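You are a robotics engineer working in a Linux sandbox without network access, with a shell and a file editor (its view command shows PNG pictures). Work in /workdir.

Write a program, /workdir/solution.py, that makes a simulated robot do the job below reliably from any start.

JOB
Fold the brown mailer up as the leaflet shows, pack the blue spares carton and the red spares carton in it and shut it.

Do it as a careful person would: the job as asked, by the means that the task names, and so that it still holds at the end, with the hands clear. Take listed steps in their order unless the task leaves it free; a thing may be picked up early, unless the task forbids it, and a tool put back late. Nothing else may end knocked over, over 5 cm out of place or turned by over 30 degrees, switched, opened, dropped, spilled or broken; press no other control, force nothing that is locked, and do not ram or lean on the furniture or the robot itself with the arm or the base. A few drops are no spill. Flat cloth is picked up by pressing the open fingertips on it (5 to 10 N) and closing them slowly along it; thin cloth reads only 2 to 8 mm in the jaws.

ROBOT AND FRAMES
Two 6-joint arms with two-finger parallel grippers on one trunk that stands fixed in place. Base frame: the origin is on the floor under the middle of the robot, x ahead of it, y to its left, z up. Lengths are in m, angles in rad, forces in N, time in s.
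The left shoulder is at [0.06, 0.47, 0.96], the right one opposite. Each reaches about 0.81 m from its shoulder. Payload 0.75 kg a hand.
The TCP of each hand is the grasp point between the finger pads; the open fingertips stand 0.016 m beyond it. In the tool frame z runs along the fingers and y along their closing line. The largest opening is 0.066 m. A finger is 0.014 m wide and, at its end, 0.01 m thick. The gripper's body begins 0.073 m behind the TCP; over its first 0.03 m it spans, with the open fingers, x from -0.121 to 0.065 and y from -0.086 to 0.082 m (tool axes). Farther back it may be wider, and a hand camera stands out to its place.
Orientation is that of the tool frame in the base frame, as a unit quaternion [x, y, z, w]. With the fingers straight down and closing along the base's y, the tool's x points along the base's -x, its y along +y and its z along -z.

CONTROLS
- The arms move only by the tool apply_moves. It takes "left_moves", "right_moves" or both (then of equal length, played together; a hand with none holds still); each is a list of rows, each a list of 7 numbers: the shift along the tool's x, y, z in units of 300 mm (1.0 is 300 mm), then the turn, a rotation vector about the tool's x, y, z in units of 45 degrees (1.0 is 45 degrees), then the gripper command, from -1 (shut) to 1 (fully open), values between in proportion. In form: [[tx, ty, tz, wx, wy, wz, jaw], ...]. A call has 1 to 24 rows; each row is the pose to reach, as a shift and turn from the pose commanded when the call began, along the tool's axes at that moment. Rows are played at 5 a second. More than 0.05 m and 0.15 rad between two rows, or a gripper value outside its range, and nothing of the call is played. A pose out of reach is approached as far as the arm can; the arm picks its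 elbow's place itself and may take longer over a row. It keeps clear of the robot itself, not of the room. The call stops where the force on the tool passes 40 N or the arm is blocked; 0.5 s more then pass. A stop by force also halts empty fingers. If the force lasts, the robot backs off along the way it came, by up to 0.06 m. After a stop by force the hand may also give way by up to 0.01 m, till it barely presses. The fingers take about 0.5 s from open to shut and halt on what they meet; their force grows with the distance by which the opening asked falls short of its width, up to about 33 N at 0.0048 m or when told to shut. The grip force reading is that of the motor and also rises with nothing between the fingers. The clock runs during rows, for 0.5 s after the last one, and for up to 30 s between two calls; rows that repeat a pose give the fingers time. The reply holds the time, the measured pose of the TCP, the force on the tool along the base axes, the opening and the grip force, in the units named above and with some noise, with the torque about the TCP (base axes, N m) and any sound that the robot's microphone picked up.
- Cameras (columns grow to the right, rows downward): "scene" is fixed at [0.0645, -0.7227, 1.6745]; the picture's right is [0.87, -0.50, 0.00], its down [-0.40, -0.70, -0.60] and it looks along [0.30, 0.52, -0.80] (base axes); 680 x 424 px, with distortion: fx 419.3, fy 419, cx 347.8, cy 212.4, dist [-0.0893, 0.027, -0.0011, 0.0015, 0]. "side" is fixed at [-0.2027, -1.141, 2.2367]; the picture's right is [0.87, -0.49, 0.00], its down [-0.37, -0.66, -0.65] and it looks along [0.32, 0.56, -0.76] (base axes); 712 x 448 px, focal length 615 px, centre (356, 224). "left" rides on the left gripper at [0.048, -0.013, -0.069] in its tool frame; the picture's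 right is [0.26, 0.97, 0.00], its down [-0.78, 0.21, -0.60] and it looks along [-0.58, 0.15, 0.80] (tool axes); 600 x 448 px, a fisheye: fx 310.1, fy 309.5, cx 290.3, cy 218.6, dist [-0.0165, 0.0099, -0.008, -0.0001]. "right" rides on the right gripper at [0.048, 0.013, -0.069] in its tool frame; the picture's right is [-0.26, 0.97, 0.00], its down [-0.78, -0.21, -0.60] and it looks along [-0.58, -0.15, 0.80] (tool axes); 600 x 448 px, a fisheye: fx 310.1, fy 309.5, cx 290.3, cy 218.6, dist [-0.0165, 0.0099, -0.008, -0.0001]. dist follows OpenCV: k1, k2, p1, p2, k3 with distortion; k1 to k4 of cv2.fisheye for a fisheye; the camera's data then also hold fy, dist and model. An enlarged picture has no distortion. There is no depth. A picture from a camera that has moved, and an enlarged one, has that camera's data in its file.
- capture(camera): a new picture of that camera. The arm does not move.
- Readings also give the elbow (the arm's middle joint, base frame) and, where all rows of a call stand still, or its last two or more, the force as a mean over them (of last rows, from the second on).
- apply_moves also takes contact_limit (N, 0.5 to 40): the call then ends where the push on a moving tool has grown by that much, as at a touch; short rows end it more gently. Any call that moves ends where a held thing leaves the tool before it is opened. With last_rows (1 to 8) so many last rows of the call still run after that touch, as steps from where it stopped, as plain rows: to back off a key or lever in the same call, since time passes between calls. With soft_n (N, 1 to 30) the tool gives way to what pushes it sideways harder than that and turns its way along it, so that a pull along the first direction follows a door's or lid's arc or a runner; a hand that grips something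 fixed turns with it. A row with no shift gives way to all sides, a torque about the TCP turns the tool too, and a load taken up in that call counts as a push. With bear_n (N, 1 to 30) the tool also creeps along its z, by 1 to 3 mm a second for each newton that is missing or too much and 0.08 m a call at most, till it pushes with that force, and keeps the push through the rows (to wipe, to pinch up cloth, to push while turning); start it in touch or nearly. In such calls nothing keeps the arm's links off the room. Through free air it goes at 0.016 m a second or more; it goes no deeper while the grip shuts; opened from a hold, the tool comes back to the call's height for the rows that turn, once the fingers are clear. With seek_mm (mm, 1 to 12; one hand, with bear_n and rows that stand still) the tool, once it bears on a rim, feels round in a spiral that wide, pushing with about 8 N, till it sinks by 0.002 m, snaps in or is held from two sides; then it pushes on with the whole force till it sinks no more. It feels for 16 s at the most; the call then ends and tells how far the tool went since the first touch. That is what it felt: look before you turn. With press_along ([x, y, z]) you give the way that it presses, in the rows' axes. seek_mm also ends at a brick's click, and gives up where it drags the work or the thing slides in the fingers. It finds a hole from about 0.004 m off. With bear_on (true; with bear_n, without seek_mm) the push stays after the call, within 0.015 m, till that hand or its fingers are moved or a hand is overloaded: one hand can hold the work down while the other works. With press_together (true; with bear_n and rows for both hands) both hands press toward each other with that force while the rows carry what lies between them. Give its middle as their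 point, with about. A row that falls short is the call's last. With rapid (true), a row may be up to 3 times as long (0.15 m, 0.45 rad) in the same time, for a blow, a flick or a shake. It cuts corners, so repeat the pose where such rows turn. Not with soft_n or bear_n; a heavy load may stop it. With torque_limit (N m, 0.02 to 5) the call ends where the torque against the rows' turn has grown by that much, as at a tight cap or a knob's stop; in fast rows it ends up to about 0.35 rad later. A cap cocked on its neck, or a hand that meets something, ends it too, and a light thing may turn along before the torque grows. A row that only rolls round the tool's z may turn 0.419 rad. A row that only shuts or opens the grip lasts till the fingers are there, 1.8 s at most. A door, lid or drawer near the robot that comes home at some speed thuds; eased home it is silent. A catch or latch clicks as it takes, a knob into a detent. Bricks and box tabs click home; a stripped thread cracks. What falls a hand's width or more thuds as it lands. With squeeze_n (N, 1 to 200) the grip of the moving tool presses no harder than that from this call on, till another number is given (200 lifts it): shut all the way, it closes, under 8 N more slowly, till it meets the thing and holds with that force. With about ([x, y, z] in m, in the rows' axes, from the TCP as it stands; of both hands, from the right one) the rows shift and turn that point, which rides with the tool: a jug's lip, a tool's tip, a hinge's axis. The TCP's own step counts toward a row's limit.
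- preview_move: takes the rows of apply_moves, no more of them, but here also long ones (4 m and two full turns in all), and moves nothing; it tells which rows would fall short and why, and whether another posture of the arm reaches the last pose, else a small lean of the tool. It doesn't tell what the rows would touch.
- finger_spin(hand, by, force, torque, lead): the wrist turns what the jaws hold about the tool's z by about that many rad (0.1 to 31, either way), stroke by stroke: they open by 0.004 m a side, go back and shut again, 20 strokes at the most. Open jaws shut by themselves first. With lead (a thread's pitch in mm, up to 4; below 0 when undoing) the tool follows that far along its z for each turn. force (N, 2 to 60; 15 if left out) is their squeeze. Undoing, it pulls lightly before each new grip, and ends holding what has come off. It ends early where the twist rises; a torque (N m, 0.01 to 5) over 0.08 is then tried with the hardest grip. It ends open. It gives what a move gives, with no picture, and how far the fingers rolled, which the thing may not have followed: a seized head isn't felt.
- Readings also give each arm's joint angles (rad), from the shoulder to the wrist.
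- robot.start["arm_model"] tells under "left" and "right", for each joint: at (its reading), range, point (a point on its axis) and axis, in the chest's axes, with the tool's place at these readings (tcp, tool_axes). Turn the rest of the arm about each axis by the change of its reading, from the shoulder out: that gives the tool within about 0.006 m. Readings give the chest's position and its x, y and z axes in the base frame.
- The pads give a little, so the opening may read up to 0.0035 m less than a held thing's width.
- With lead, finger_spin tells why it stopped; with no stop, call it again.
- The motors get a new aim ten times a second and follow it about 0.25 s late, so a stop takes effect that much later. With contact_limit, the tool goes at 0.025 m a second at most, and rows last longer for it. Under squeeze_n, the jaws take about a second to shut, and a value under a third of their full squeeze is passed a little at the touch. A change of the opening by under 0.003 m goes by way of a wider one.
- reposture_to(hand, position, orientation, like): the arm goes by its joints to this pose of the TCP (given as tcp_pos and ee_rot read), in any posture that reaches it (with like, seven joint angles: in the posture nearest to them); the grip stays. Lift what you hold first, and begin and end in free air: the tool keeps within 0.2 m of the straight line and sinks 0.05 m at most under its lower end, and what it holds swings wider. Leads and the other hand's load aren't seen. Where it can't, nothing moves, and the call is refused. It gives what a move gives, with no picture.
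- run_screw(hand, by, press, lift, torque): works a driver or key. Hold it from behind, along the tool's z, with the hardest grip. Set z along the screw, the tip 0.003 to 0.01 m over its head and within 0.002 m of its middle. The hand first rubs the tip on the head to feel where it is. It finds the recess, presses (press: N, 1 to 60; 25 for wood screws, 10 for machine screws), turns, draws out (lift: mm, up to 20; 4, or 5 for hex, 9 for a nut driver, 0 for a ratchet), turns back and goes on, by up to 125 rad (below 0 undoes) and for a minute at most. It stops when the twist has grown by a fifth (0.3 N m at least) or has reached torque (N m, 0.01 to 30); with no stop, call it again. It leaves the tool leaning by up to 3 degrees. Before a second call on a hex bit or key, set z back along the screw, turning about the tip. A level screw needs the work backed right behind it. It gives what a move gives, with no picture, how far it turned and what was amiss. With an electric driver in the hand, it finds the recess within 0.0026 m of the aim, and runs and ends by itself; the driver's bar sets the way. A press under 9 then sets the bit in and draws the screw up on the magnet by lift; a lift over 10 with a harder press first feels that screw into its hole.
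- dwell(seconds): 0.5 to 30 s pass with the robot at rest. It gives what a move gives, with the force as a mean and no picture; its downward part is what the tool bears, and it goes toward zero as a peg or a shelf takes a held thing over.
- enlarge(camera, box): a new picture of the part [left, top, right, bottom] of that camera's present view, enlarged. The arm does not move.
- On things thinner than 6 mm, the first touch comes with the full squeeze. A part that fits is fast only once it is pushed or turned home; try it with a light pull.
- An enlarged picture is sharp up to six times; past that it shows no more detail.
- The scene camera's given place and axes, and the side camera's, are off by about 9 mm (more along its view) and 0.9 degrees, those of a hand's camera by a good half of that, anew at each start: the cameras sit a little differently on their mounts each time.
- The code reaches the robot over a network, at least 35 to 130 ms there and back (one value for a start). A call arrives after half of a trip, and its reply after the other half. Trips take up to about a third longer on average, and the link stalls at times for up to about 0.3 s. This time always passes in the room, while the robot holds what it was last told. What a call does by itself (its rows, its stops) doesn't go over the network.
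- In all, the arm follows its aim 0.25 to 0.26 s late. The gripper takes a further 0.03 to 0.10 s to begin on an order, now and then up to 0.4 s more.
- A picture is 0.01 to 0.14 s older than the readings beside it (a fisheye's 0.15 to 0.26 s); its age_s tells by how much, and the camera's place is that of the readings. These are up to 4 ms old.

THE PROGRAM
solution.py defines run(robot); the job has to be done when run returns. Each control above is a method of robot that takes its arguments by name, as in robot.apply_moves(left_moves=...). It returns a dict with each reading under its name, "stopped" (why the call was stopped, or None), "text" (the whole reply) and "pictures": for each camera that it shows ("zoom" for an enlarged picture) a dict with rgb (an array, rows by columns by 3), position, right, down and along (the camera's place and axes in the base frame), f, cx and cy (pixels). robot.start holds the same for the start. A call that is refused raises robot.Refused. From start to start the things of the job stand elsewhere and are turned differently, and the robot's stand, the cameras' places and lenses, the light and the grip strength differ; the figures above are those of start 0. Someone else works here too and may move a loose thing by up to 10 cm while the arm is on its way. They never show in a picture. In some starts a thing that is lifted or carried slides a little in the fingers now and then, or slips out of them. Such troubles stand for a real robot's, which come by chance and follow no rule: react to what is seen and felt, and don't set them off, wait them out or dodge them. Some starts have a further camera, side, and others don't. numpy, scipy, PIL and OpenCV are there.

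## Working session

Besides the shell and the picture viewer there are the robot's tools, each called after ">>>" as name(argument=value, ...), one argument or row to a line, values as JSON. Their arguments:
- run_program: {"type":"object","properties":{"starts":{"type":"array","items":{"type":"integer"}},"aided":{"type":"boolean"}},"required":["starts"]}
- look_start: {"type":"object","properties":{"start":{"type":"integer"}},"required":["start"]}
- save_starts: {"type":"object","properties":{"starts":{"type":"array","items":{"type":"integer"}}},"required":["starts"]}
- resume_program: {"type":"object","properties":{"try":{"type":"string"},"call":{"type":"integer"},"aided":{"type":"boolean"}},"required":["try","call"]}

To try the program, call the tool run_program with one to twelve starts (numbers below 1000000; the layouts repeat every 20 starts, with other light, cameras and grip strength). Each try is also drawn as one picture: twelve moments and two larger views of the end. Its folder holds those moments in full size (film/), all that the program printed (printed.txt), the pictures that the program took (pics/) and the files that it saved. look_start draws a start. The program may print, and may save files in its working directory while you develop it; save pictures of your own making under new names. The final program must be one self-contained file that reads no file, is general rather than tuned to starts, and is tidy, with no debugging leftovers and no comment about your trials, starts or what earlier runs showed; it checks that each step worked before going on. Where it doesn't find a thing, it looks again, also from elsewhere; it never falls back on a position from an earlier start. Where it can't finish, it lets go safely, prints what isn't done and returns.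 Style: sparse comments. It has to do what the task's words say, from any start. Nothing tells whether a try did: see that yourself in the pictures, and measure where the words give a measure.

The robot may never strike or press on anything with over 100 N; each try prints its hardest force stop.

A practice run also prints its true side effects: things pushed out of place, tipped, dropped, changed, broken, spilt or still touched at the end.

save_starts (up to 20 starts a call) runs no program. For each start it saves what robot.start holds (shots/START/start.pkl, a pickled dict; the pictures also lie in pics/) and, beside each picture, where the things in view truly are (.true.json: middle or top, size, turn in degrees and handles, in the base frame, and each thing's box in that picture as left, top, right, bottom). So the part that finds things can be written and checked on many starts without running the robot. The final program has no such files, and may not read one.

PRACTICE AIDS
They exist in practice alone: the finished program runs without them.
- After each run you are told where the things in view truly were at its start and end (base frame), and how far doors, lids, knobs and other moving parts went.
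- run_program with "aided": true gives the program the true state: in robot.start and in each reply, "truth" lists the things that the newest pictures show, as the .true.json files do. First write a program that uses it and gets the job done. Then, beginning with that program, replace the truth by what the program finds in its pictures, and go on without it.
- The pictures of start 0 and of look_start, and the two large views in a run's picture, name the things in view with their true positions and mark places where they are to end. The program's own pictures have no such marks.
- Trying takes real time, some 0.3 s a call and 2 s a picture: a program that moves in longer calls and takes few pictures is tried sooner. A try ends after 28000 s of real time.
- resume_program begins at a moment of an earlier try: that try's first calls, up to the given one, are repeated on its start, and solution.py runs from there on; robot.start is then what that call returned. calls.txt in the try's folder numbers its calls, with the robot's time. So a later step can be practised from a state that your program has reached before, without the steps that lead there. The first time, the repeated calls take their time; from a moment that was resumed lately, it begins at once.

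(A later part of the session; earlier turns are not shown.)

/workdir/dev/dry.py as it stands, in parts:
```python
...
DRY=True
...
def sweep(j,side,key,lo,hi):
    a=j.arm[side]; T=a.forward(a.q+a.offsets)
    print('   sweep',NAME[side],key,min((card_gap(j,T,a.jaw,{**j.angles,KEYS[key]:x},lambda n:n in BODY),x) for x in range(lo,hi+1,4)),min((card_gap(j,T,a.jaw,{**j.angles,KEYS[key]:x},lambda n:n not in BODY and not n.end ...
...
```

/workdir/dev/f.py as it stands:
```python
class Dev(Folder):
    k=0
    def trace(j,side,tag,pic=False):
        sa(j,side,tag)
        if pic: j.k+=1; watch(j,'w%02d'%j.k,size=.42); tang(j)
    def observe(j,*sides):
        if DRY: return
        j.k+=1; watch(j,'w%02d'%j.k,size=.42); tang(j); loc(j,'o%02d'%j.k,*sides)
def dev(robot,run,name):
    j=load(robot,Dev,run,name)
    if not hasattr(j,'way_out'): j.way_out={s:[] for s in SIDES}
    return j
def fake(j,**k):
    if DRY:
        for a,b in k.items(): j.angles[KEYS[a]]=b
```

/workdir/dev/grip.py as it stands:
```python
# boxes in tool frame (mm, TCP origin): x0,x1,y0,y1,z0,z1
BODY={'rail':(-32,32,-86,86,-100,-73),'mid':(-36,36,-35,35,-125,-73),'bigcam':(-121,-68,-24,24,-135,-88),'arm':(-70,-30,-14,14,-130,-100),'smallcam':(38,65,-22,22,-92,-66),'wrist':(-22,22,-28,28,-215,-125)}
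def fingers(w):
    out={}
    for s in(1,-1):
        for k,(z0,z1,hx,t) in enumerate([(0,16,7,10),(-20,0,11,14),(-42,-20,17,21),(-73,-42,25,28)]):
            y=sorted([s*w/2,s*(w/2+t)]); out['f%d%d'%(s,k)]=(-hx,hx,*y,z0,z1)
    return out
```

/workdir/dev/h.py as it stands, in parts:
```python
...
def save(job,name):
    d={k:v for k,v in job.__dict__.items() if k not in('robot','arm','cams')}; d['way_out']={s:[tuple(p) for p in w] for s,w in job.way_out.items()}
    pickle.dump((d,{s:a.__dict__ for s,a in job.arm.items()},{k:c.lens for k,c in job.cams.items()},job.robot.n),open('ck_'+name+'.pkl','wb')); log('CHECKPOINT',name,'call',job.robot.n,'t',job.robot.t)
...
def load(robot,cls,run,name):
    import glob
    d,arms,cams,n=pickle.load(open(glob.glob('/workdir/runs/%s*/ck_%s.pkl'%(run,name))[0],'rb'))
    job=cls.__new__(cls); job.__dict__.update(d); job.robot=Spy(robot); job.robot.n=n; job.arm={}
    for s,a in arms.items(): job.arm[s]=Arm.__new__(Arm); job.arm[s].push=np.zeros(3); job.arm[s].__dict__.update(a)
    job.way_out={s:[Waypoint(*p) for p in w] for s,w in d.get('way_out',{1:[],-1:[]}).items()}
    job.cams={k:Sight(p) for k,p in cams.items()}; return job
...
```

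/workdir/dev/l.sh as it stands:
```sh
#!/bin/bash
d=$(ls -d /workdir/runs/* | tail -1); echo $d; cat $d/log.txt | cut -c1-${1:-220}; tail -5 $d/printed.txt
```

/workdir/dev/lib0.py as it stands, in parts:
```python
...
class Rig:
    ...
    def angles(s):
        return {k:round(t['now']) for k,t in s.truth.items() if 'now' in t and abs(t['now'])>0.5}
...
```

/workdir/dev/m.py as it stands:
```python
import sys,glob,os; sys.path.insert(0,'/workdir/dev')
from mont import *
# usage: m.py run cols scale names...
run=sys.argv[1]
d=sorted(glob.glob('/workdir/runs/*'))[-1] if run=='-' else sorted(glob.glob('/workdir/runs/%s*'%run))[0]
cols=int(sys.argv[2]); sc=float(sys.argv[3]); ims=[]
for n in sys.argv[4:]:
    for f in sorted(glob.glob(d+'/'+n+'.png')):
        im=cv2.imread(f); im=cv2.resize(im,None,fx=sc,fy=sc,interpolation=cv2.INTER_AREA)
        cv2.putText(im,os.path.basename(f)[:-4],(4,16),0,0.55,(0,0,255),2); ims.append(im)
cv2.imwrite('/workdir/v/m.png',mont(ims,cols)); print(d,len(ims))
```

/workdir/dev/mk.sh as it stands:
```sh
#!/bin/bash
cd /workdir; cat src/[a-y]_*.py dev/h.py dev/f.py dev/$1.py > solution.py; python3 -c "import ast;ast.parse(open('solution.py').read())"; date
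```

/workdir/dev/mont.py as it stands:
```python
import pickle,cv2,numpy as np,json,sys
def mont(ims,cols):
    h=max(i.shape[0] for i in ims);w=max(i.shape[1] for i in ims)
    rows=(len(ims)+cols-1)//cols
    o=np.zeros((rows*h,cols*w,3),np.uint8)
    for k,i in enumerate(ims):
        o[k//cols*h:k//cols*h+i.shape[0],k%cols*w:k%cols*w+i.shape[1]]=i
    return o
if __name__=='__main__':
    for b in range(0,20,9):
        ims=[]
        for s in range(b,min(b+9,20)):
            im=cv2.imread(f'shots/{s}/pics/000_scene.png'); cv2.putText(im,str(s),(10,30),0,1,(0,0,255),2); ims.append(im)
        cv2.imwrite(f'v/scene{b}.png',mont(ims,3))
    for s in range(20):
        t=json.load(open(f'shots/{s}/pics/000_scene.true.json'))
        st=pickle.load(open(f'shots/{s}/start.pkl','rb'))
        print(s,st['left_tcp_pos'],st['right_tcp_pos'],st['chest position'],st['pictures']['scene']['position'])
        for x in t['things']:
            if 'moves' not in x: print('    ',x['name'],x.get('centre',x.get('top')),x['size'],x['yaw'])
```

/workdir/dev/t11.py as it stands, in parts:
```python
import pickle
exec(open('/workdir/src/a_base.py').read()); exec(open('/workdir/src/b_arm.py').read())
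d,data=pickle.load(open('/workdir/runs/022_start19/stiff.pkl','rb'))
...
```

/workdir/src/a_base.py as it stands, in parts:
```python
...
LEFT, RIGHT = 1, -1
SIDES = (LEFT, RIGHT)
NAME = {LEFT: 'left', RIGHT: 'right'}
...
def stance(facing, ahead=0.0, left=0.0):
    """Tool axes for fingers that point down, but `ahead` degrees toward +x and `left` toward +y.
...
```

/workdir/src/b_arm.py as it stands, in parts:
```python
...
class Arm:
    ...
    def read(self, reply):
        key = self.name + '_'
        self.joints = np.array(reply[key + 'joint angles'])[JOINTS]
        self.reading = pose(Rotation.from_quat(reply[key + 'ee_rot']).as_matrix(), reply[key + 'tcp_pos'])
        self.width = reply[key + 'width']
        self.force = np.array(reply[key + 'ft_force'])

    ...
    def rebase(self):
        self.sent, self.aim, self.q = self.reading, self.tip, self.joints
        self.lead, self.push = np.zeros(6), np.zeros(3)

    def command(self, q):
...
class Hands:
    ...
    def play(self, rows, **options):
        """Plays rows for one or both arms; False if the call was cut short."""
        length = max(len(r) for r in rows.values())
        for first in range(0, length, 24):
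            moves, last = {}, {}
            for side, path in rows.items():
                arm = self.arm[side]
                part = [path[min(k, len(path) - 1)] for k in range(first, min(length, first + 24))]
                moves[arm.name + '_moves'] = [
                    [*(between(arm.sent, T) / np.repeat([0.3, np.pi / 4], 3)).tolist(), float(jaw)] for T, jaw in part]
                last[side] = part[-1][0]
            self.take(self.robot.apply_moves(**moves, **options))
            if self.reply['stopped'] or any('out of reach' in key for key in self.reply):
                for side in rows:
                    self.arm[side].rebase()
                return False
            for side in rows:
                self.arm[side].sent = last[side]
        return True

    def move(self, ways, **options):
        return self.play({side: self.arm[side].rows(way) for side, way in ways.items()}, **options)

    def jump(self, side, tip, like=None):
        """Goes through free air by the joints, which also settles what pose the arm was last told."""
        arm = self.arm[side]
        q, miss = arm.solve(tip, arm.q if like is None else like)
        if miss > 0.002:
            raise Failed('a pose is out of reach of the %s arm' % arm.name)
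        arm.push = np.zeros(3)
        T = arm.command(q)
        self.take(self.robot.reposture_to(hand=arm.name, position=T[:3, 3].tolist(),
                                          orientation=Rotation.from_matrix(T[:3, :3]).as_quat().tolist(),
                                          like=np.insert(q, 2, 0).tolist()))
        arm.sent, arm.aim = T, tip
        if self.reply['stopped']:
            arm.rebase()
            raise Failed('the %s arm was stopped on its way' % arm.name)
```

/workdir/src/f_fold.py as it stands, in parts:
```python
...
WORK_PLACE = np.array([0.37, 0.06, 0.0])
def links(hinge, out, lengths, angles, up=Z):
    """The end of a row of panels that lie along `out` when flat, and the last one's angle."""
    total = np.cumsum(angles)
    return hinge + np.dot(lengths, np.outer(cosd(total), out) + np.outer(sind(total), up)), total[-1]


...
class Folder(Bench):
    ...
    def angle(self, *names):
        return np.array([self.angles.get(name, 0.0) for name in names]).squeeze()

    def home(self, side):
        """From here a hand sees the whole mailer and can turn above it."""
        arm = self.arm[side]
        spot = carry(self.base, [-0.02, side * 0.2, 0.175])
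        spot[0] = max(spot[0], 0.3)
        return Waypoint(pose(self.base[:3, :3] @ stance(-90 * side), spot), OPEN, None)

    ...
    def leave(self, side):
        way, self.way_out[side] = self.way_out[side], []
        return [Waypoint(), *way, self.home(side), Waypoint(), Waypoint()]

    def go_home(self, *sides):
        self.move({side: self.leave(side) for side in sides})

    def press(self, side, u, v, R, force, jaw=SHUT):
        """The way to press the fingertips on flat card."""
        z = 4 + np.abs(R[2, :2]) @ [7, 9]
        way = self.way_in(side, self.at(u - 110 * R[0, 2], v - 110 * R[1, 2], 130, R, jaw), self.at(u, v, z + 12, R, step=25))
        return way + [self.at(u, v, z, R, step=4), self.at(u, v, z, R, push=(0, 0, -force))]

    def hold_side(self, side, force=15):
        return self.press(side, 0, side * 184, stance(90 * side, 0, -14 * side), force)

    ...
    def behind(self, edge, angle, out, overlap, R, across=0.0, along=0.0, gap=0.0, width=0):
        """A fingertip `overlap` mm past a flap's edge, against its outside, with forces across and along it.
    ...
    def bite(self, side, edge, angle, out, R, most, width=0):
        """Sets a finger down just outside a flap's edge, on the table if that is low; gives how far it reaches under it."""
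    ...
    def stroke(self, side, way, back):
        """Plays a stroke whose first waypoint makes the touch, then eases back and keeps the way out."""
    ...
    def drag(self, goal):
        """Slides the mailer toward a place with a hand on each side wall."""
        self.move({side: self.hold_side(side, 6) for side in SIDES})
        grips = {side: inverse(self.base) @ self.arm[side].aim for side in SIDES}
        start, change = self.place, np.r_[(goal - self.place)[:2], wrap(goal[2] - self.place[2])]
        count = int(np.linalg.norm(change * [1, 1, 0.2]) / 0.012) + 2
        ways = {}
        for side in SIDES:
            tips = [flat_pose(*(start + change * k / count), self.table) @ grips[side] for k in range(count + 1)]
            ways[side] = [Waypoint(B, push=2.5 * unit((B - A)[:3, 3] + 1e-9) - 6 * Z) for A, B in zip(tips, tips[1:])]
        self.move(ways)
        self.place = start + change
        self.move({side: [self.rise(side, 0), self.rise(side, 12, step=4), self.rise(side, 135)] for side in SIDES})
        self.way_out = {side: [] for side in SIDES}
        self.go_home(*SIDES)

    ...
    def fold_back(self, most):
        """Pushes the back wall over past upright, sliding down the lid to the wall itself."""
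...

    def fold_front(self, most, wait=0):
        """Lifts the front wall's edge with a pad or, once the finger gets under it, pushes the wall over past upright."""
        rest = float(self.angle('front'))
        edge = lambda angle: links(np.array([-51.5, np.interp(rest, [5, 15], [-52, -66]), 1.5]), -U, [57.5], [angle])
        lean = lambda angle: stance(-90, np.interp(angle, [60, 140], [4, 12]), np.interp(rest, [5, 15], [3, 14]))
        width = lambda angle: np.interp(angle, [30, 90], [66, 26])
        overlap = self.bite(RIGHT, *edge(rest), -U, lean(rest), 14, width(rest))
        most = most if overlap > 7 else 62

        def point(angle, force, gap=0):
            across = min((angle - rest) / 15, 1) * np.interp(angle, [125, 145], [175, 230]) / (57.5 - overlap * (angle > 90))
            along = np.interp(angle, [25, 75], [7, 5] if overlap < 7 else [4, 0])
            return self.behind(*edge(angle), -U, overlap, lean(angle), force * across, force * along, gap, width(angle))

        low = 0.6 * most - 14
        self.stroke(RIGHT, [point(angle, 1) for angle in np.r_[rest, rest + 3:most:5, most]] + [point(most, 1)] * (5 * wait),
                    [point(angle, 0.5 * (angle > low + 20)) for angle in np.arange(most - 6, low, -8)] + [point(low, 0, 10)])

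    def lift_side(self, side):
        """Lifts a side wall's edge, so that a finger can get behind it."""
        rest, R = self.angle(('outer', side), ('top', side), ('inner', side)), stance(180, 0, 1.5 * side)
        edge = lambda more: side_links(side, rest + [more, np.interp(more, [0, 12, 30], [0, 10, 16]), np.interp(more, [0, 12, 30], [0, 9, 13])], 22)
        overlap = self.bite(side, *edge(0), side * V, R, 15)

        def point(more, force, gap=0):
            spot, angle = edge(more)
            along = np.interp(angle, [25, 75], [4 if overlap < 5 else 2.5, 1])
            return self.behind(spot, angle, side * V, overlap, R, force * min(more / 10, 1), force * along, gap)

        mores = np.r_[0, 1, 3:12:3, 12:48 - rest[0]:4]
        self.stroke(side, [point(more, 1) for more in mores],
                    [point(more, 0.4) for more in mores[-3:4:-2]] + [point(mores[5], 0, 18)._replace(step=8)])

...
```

```bash
cd /workdir; python3 - <<'E'
s=open('src/f_fold.py').read()
a=s.index('    def fold_front('); b=s.index('    def lift_side(')
s=s[:a]+'''    def lift_front(self):
        rest, R = float(self.angle('front')), stance(0, -1.5, 0)
        edge = lambda angle: links(np.array([-51.5, -38, 1.5]), -U, [57.5], [angle])
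        overlap = self.bite(RIGHT, *edge(rest), -U, R, 10)

        def point(angle, force, gap=0):
            along = np.interp(angle, [20, 65], [6, 2.5])
            return self.behind(*edge(angle), -U, overlap, R, 2.4 * force * min((angle - rest) / 15, 1), force * along, gap)

        self.stroke(RIGHT, [point(angle, 1) for angle in np.r_[rest, rest + 3:72:5]],
                    [point(angle, 0.4) for angle in (60, 50, 40)] + [point(30, 0, 10)])

    def fold_front(self, most, wait=0):
        """Pushes the lifted front wall over past upright with a pad."""
        rest = float(self.angle('front'))
        edge = lambda angle: links(np.array([-51.5, -66, 1.5]), -U, [57.5], [angle])
        lean = lambda angle: stance(-90, np.interp(angle, [60, 140], [4, 12]), 14)
        width = lambda angle: np.interp(angle, [30, 90], [66, 26])
        overlap = self.bite(RIGHT, *edge(rest), -U, lean(rest), 14, width(rest))

        def point(angle, force, gap=0):
            across = min((angle - rest) / 15, 1) * np.interp(angle, [125, 145], [175, 230]) / (57.5 - overlap * (angle > 90))
            along = np.interp(angle, [25, 75], [4, 0])
            return self.behind(*edge(angle), -U, overlap, lean(angle), force * across, force * along, gap, width(angle))

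        low = 0.6 * most - 14
        self.stroke(RIGHT, [point(angle, 1) for angle in np.r_[rest, rest + 3:most:5, most]] + [point(most, 1)] * (5 * wait),
                    [point(angle, 0.5 * (angle > low + 20)) for angle in np.arange(most - 6, low, -8)] + [point(low, 0, 10)])

'''+s[b:]
s=s.replace('''        self.move({side: self.leave(side) for side in sides})
''','''        self.move({side: self.leave(side) for side in sides})
        for side in sides:
            if self.arm[side].astray:
                self.jump(side, self.home(side).tip)
''')
open('src/f_fold.py','w').write(s)
s=open('src/b_arm.py').read()
s=s.replace('''        self.lead, self.push = np.zeros(6), np.zeros(3)
''','''        self.lead, self.push, self.astray = np.zeros(6), np.zeros(3), True
''')
s=s.replace('''        arm.sent, arm.aim = T, tip
''','''        arm.sent, arm.aim, arm.astray = T, tip, False
''')
s=s.replace('''                for side in rows:
                    self.arm[side].rebase()
                return False''','''                for side in SIDES:
                    if side in rows or NAME[side] + ' hand' in self.reply['text']:
                        self.arm[side].rebase()
                return False''')
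open('src/b_arm.py','w').write(s)
s=open('dev/h.py').read()
s=s.replace("job.arm[s].push=np.zeros(3);","job.arm[s].push=np.zeros(3); job.arm[s].astray=False;")
open('dev/h.py','w').write(s)
E
cat > dev/x2.py <<'E'
def run(robot):
    j=dev(robot,'046','lift')
    j.move({LEFT:j.press(LEFT,32,0,stance(90,-8,-22),22)}); j.observe(RIGHT); save(j,'held'); sweep(j,LEFT,'F',0,142)
    for k in range(3):
        j.lift_front(); j.go_home(RIGHT); fake(j,F=30); j.observe(RIGHT)
        if j.angle('front')>18: break
    else: return
    j.fold_front(146,8*(not DRY)); j.go_home(RIGHT); fake(j,F=80); j.observe(RIGHT)
    j.move({RIGHT:j.hold_side(RIGHT),LEFT:j.leave(LEFT)}); j.observe(LEFT); save(j,'front'); sweep(j,RIGHT,'B',0,142)
    j.fold_back(146); j.go_home(LEFT,RIGHT); j.angles['back']=70; j.observe(*SIDES); save(j,'back')
    j.drag(WORK_PLACE); j.observe(*SIDES); save(j,'work')
E
dev/mk.sh x2; python3 dev/dry.py | cut -c1-190 | head -13
```

```text
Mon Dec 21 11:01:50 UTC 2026
40 hh107 | l ->[32,0,8] q3>105 q4 0..36 q5>33 q6 -33..121 body(25,rail,lid) fing(1,f-10,base) z56 x0.30
   sweep left F ((25, 'rail', 'lid'), 0) ((14, 'f-11', 'base'), 0)
23 hh17 | r ->[-123,-38,1] q3>54 q4 0..1 q5>66 q6 -51..50 body(86,mid,front) fing(5,f-10,front) z83 x0.19
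 7 hh14 | r ->[-116,-38,1] q3>56 q4 1..1 q5>66 q6 49..49 body(86,mid,front) fing(-2,f-10,front) z83 x0.19
16 hh8 | r ->[-81,-38,55] q3>41 q4 1..1 q5>67 q6 47..49 body(86,mid,front) fing(-2,f-10,front) z83 x0.20
 4 hh8 | r ->[-119,-38,29] q3>45 q4 1..1 q5>70 q6 47..49 body(114,mid,front) fing(26,f-10,front) z112 x0.99
21 hh21 | r ->[-20,-200,175] q3>50 q4 0..1 q5>70 q6 -59..50 body(114,mid,front) fing(26,f-10,front) z112 x0.99
36 hh34 | r ->[-75,-67,17] q3>58 q4 0..11 q5>47 q6 -52..127 body(64,mid,r.front ear) fing(5,f-10,front) z87 x0.22
 6 hh31 | r ->[-68,-67,17] q3>72 q4 11..11 q5>47 q6 125..125 body(64,mid,r.front ear) fing(-1,f-10,front) z87 x0.22
26 hh22 | r ->[-4,-61,31] q3>59 q4 5..11 q5>48 q6 125..127 body(60,rail,r.front ear) fing(-6,f-10,front) z87 x0.23
10 hh22 | r ->[-59,-67,44] q3>60 q4 5..9 q5>49 q6 125..127 body(64,rail,r.front ear) fing(13,f-10,front) z93 x0.27
33 hh38 | r ->[-20,-200,175] q3>58 q4 0..9 q5>50 q6 -59..128 body(89,mid,r.front ear) fing(13,f-10,front) z113 x0.99
40 hh141 | r ->[0,-184,6] q3>58 q4 0..15 q5>55 q6 -53..109 body(65,smallcam,r.front ear) fing(1,f-10,r.inner) z77 x0.34 | l ->[9,189,175] q3>105 q4 0..36 q5>33 q6 -39..121 body(25,rail,lid) 
```

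```bash
cd /workdir; sed -i 's/np.array(\[-51.5, -38, 1.5\])/np.array([-51.5, -43, 1.5])/' src/f_fold.py; dev/mk.sh x2
```

```text
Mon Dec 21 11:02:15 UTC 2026
```

>>> resume_program(
  try="046_start19",
  call=58,
  aided=true,
)

```text
start 19: the program ran to its end; ended at 174 s after 28 calls; force stops 0; side effects: mailer is still touched; picture: runs/047_start19/film.png
truly, at the start (base frame, m): brown mailer middle [0.351, 0.015, 0.741], turned -65.0 degrees; blue spares carton middle [0.625, -0.107, 0.748], turned 157.0 degrees; brown mailer inside top [0.354, 0.017, 0.743], turned -65.0 degrees; red spares carton middle [0.524, -0.144, 0.748], turned -38.0 degrees; brown mailer right inner wall middle [0.429, -0.154, 0.741], turned to -0.0 degrees (shut 90.0, open 0.0); brown mailer right wall top middle [0.416, -0.126, 0.741], turned to -0.0 degrees (shut 90.0, open 0.0); brown mailer right outer wall middle [0.402, -0.096, 0.741], turned to -0.0 degrees (shut 90.0, open 0.0); brown mailer right front ear middle [0.326, -0.12, 0.741], turned to -0.0 degrees (shut 90.0, open 0.0); fifth rib middle [0.459, -0.373, 0.762], turned 0.0 degrees; third rib middle [0.491, -0.369, 0.762], turned 0.0 degrees; brown mailer left outer wall middle [0.3, 0.126, 0.741], turned to -0.0 degrees (shut 90.0, open 0.0); brown mailer right back ear middle [0.47, -0.054, 0.741], turned to 0.0 degrees (shut 90.0, open 0.0); brown mailer left wall top middle [0.286, 0.156, 0.741], turned to -0.0 degrees (shut 90.0, open 0.0); brown mailer left back ear middle [0.376, 0.15, 0.741], turned to 0.0 degrees (shut 90.0, open 0.0); brown mailer left inner wall middle [0.273, 0.184, 0.741], turned to -0.0 degrees (shut 90.0, open 0.0); seventh rib middle [0.523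, -0.377, 0.762], turned 0.0 degrees
truly, at the end (base frame, m): brown mailer middle [0.357, 0.125, 0.741], turned -68.0 degrees; blue spares carton middle [0.625, -0.107, 0.748], turned 157.0 degrees; brown mailer inside top [0.36, 0.126, 0.743], turned -68.0 degrees; red spares carton middle [0.524, -0.144, 0.748], turned -38.0 degrees; brown mailer back wall middle [0.429, 0.154, 0.754], turned to 24.4 degrees (shut 90.0, open 0.0); brown mailer front wall middle [0.283, 0.094, 0.742], turned to 0.5 degrees (shut 90.0, open 0.0); brown mailer left back ear middle [0.385, 0.258, 0.753], turned to 0.1 degrees (shut 90.0, open 0.0); brown mailer lid middle [0.495, 0.181, 0.786], turned to 0.3 degrees (shut 90.0, open 0.0); brown mailer left outer wall middle [0.31, 0.238, 0.742], turned to 0.0 degrees (shut 90.0, open 0.0); brown mailer right back ear middle [0.47, 0.05, 0.753], turned to 0.0 degrees (shut 90.0, open 0.0); brown mailer right outer wall middle [0.403, 0.011, 0.742], turned to 0.4 degrees (shut 90.0, open 0.0); brown mailer left wall top middle [0.298, 0.268, 0.742], turned to -0.0 degrees (shut 90.0, open 0.0); brown mailer left front ear middle [0.241, 0.199, 0.742], turned to 0.0 degrees (shut 90.0, open 0.0); brown mailer left lid wing middle [0.457, 0.277, 0.786], turned to 0.0 degrees (shut 90.0, open 0.0); brown mailer right front ear middle [0.326, -0.009, 0.742], turned to 0.0 degrees (shut 90.0, open 0.0); brown mailer right lid wing middle [0.535, 0.086, 0.786], turned to 0.1 degrees (shut 90.0, open 0.0)
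truly, parts that move: brown mailer right inner wall turns from 90 (shut) to 0 (open) degrees: -0 at the start, -0 to 0.1 on the way, 0.1 at the end; brown mailer right wall top turns from 90 (shut) to 0 (open) degrees: -0 at the start, -0.1 to -0 on the way, -0.1 at the end; brown mailer right outer wall turns from 90 (shut) to 0 (open) degrees: -0 at the start, -0 to 0.4 on the way, 0.4 at the end; brown mailer right front ear turns from 90 (shut) to 0 (open) degrees: -0 at the start, -0 to -0 on the way, 0 at the end; brown mailer left outer wall turns from 90 (shut) to 0 (open) degrees: -0 at the start, -0 to -0 on the way, 0 at the end; brown mailer right back ear turns from 90 (shut) to 0 (open) degrees: 0 at the start, 0 to 0 on the way, 0 at the end; brown mailer left wall top turns from 90 (shut) to 0 (open) degrees: -0 at the start, -0 to -0 on the way, -0 at the end; brown mailer left back ear turns from 90 (shut) to 0 (open) degrees: 0 at the start, 0 to 0.1 on the way, 0.1 at the end
```

```bash
cd /workdir; dev/l.sh | grep -v '^## w'; python3 dev/m.py - 5 0.4 'w*'
```

```text
/workdir/runs/047_start19
## o05 62 moved [0.0, 0.6, -0.0] [(191, 205)] B=24  | box err -4 2 0.7 tilt 0
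CHECKPOINT held call 62 t 120.7
   touch r [-116.2, -43.6, 0.8] e [-0.3, -0.6, 0.2] w 0.0 B=24  | box err -4 1 0.7 tilt 0
   stroke r [-69.0, -54.8, 53.1] e [12.2, -11.8, -1.7] w 0.0 B=24  | box err -3 1 0.7 tilt 0
## o07 70 moved [1.2, -0.5, 0.5] [(188, 204)] B=24  | box err -4 2 0.2 tilt 0
   touch r [-116.0, -43.0, 0.4] e [0.0, 0.0, -0.2] w 0.0 B=24  | box err -4 2 0.2 tilt 0
   stroke r [-68.0, -55.0, 53.1] e [13.0, -12.0, -1.5] w 0.0 B=24  | box err -3 2 1.2 tilt 0
## o09 78 moved [1.6, -0.3, 0.8] [(191, 204)] B=24  | box err -4 2 0.5 tilt 0
   touch r [-116.0, -44.9, 0.5] e [-0.0, -1.9, -0.1] w 0.2 B=24  | box err -4 2 0.5 tilt 0
   stroke r [-69.6, -56.0, 53.7] e [11.5, -13.0, -0.9] w 0.2 B=24  | box err -3 2 0.5 tilt 0
## o11 86 moved [0.5, -0.0, 0.3] [(188, 202)] B=24  | box err -4 2 0.2 tilt 0
/workdir/runs/047_start19 7
```

View /workdir/v/m.png

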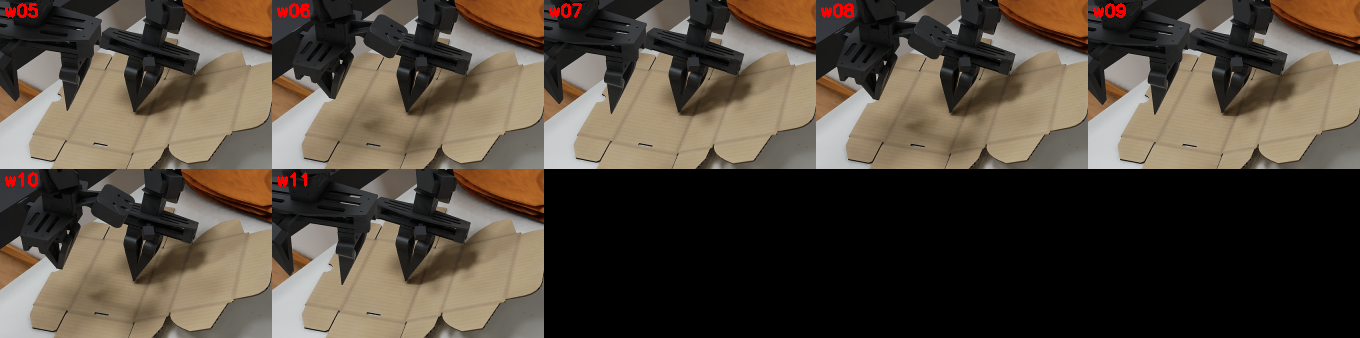

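```bash
cd /workdir; sed -i "s/rest, R = float(self.angle('front')), stance(0, -1.5, 0)/rest, R = float(self.angle('front')), stance(-90, -1.5, 0)/" src/f_fold.py
cat > dev/x2.py <<'E'
def run(robot):
    j=dev(robot,'046','lift')
    j.drag(np.array([.385,.125,np.radians(20)])); j.observe(*SIDES)
    j.move({LEFT:j.press(LEFT,32,0,stance(90,-8,-22),22)}); j.observe(RIGHT); save(j,'held'); sweep(j,LEFT,'F',0,142)
    for k in range(3):
        j.lift_front(); j.go_home(RIGHT); fake(j,F=30); j.observe(RIGHT)
        if j.angle('front')>18: break
    else: return
    j.fold_front(146,8*(not DRY)); j.go_home(RIGHT); fake(j,F=80); j.observe(RIGHT)
    j.move({RIGHT:j.hold_side(RIGHT),LEFT:j.leave(LEFT)}); j.observe(LEFT); save(j,'front'); sweep(j,RIGHT,'B',0,142)
    j.fold_back(146); j.go_home(LEFT,RIGHT); j.angles['back']=70; j.observe(*SIDES); save(j,'back')
    j.drag(WORK_PLACE); j.observe(*SIDES); save(j,'work')
E
dev/mk.sh x2; python3 dev/dry.py | cut -c1-150 | sed -n 5,22p
```

```text
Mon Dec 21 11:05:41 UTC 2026
40 hh107 | l ->[32,0,8] q3>99 q4 0..34 q5>36 q6 -33..120 body(25,rail,lid) fing(1,f-10,base) z55 x0.32
   sweep left F ((25, 'rail', 'lid'), 0) ((14, 'f-11', 'base'), 0)
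36 hh16 | r ->[-125,-43,0] q3>48 q4 0..1 q5>68 q6 -53..137 body(79,smallcam,front) fing(4,f10,front) z81 x0.19
 7 hh16 | r ->[-118,-43,0] q3>52 q4 1..1 q5>68 q6 137..137 body(79,smallcam,front) fing(-3,f10,front) z81 x0.19
16 hh16 | r ->[-83,-43,55] q3>34 q4 1..1 q5>69 q6 135..137 body(79,smallcam,front) fing(-3,f10,front) z81 x0.20
 4 hh16 | r ->[-121,-43,29] q3>39 q4 1..1 q5>72 q6 135..137 body(108,smallcam,front) fing(26,f10,front) z110 x0.99
34 hh16 | r ->[-20,-200,175] q3>45 q4 0..1 q5>72 q6 -61..137 body(108,smallcam,front) fing(26,f10,front) z110 x0.99
36 hh34 | r ->[-75,-67,17] q3>49 q4 0..11 q5>50 q6 -54..126 body(64,mid,r.front ear) fing(5,f-10,front) z87 x0.25
 6 hh31 | r ->[-68,-67,17] q3>66 q4 11..11 q5>50 q6 123..124 body(64,mid,r.front ear) fing(-1,f-10,front) z87 x0.25
26 hh22 | r ->[-4,-61,31] q3>50 q4 5..11 q5>51 q6 123..125 body(60,rail,r.front ear) fing(-6,f-10,front) z87 x0.25
10 hh22 | r ->[-59,-67,44] q3>52 q4 5..10 q5>53 q6 124..125 body(64,rail,r.front ear) fing(13,f-10,front) z93 x0.30
33 hh38 | r ->[-20,-200,175] q3>48 q4 0..10 q5>53 q6 -61..126 body(89,mid,r.front ear) fing(13,f-10,front) z113 x0.99
40 hh141 | r ->[0,-184,6] q3>48 q4 0..15 q5>59 q6 -54..108 body(65,smallcam,r.front ear) fing(1,f-10,r.inner) z77 x0.36 | l ->[-18,199,175] q3>99 q4 0
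   sweep right B ((8, 'smallcam', 'r.wing'), 108) ((15, 'f-11', 'r.inner'), 0)
18 hh194 | l ->[267,-2,62] q3>30 q4 0..10 q5>67 q6 -34..36 body(40,rail,tuck) fing(9,f12,tuck) z127 x0.99
27 hh68 | l ->[19,-6,30] q3>31 q4 10..22 q5>52 q6 35..49 body(42,bigcam,lid) fing(-6,f-10,tuck) z102 x0.35
13 hh69 | l ->[146,-1,156] q3>35 q4 14..22 q5>55 q6 41..46 body(40,bigcam,lid) fing(28,f10,base) z103 x0.39
38 hh157 | l ->[-18,199,175] q3>30 q4 0..20 q5>65 q6 -39..45 body(124,bigcam,tuck) fing(92,f10,tuck) z208 x0.99 | r ->[-20,-200,175] q3>48 q4 0..15 q5
```

>>> resume_program(
  try="046_start19",
  call=58,
  aided=true,
)

```text
start 19: the program ran to its end; ended at 259 s after 58 calls; force stops 0; side effects: none; picture: runs/048_start19/film.png
truly, at the start (base frame, m): brown mailer middle [0.351, 0.015, 0.741], turned -65.0 degrees; blue spares carton middle [0.625, -0.107, 0.748], turned 157.0 degrees; brown mailer inside top [0.354, 0.017, 0.743], turned -65.0 degrees; red spares carton middle [0.524, -0.144, 0.748], turned -38.0 degrees; brown mailer right inner wall middle [0.429, -0.154, 0.741], turned to -0.0 degrees (shut 90.0, open 0.0); brown mailer right wall top middle [0.416, -0.126, 0.741], turned to -0.0 degrees (shut 90.0, open 0.0); brown mailer right outer wall middle [0.402, -0.096, 0.741], turned to -0.0 degrees (shut 90.0, open 0.0); brown mailer right front ear middle [0.326, -0.12, 0.741], turned to -0.0 degrees (shut 90.0, open 0.0); fifth rib middle [0.459, -0.373, 0.762], turned 0.0 degrees; third rib middle [0.491, -0.369, 0.762], turned 0.0 degrees; brown mailer left outer wall middle [0.3, 0.126, 0.741], turned to -0.0 degrees (shut 90.0, open 0.0); brown mailer right back ear middle [0.47, -0.054, 0.741], turned to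 0.0 degrees (shut 90.0, open 0.0); brown mailer left wall top middle [0.286, 0.156, 0.741], turned to -0.0 degrees (shut 90.0, open 0.0); brown mailer left back ear middle [0.376, 0.15, 0.741], turned to 0.0 degrees (shut 90.0, open 0.0); brown mailer left inner wall middle [0.273, 0.184, 0.741], turned to -0.0 degrees (shut 90.0, open 0.0); seventh rib middle [0.523, -0.377, 0.762], turned 0.0 degrees
truly, at the end (base frame, m): brown mailer middle [0.374, 0.07, 0.741], turned -86.0 degrees; blue spares carton middle [0.625, -0.107, 0.748], turned 157.0 degrees; brown mailer inside top [0.378, 0.07, 0.743], turned -86.0 degrees; red spares carton middle [0.524, -0.144, 0.748], turned -38.0 degrees; brown mailer left lid wing middle [0.462, 0.179, 0.84], turned to 0.0 degrees (shut 90.0, open 0.0); brown mailer right front ear middle [0.324, -0.046, 0.769], turned to -12.9 degrees (shut 90.0, open 0.0); brown mailer left front ear middle [0.308, 0.177, 0.769], turned to -12.9 degrees (shut 90.0, open 0.0); brown mailer left inner wall middle [0.361, 0.255, 0.742], turned to 0.1 degrees (shut 90.0, open 0.0); brown mailer right lid wing middle [0.477, -0.026, 0.84], turned to 0.1 degrees (shut 90.0, open 0.0); brown mailer right inner wall middle [0.388, -0.116, 0.742], turned to 0.1 degrees (shut 90.0, open 0.0); brown mailer left wall top middle [0.363, 0.224, 0.742], turned to -0.1 degrees (shut 90.0, open 0.0); brown mailer left back ear middle [0.429, 0.186, 0.767], turned to -0.9 degrees (shut 90.0, open 0.0); brown mailer right wall top middle [0.385, -0.085, 0.742], turned to -0.1 degrees (shut 90.0, open 0.0); brown mailer left outer wall middle [0.365, 0.192, 0.742], turned to 0.0 degrees (shut 90.0, open 0.0); brown mailer right outer wall middle [0.383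, -0.053, 0.742], turned to 0.0 degrees (shut 90.0, open 0.0); brown mailer right back ear middle [0.445, -0.038, 0.767], turned to -0.9 degrees (shut 90.0, open 0.0)
truly, parts that move: brown mailer right inner wall turns from 90 (shut) to 0 (open) degrees: -0 at the start, -0 to 0.6 on the way, 0.1 at the end; brown mailer right wall top turns from 90 (shut) to 0 (open) degrees: -0 at the start, -0.4 to 0.2 on the way, -0.1 at the end; brown mailer right outer wall turns from 90 (shut) to 0 (open) degrees: -0 at the start, -1 to 0.7 on the way, 0 at the end; brown mailer right front ear turns from 90 (shut) to 0 (open) degrees: -0 at the start, -27.9 to -0 on the way, -12.9 at the end; brown mailer left outer wall turns from 90 (shut) to 0 (open) degrees: -0 at the start, -0 to 0.8 on the way, 0 at the end; brown mailer right back ear turns from 90 (shut) to 0 (open) degrees: 0 at the start, -6 to 0 on the way, -0.9 at the end; brown mailer left wall top turns from 90 (shut) to 0 (open) degrees: -0 at the start, -0.2 to -0 on the way, -0.1 at the end; brown mailer left back ear turns from 90 (shut) to 0 (open) degrees: 0 at the start, -6 to 0.1 on the way, -0.9 at the end
```

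```bash
cd /workdir; dev/l.sh | grep -v '^## w'; python3 dev/m.py - 5 0.4 'w*'
```

```text
/workdir/runs/048_start19
## o05 67 moved [-3.6, -0.4, -0.2] [(282, 291), (274, 299)]   | box err -3 2 0.2 tilt 0
## o06 71 moved [-0.1, 0.4, 0.0] [(198, 205)] B=24  | box err -3 2 0.1 tilt 0
CHECKPOINT held call 71 t 141.8
   touch r [-117.3, -43.7, 0.5] e [0.6, -0.7, 0.1] w 0.0 B=24  | box err -3 2 0.1 tilt 0
   stroke r [-83.6, -46.5, 52.9] e [-0.3, -3.5, -1.8] w 0.0 B=24 F=63  | box err -0 1 2.1 tilt 0
## o08 81 moved [2.8, -1.2, 1.5] [(190, 197)] B=24 F=29  | box err -3 2 0.7 tilt 0
   touch r [-68.2, -68.2, 14.8] e [0.6, -1.6, -1.2] w 66.0 B=24 F=28  | box err -3 2 0.7 tilt 0
   stroke r [-1.0, -69.3, 30.2] e [2.7, -8.8, -0.9] w 26.8 B=24 F=147 lFE=-28 rFE=-28  | box err -2 2 0.7 tilt 0
## o10 93 moved [1.2, 0.3, 0.3] [(125, 145)] B=24 F=87 lFE=-13 rFE=-13  | box err -3 2 0.4 tilt 0
## o11 97 moved [0.5, -0.4, 0.0] [(234, 270)] B=24 F=87 lFE=-13 rFE=-13  | box err -4 2 0.4 tilt 0
CHECKPOINT front call 97 t 212.8
   fold back l [17.1, -9.1, 38.4] e [-2.0, -3.5, 8.5] w 0.0 B=140 F=87 lBE=-6 rBE=-6 rFE=-13  | box err -5 2 0.4 tilt 0
## o13 107 moved [-3.5, -0.8, 0.9] [(215, 328), (213, 307)] lFE=-13 rFE=-13  | box err -3 2 0.5 tilt 0
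CHECKPOINT back call 107 t 236.4
## o14 116 moved [7.8, 7.4, 3.6] [(181, 309), (148, 247)] lFE=-13 rFE=-13  | box err -4 3 0.4 tilt 0
CHECKPOINT work call 116 t 258.7
/workdir/runs/048_start19 10
```

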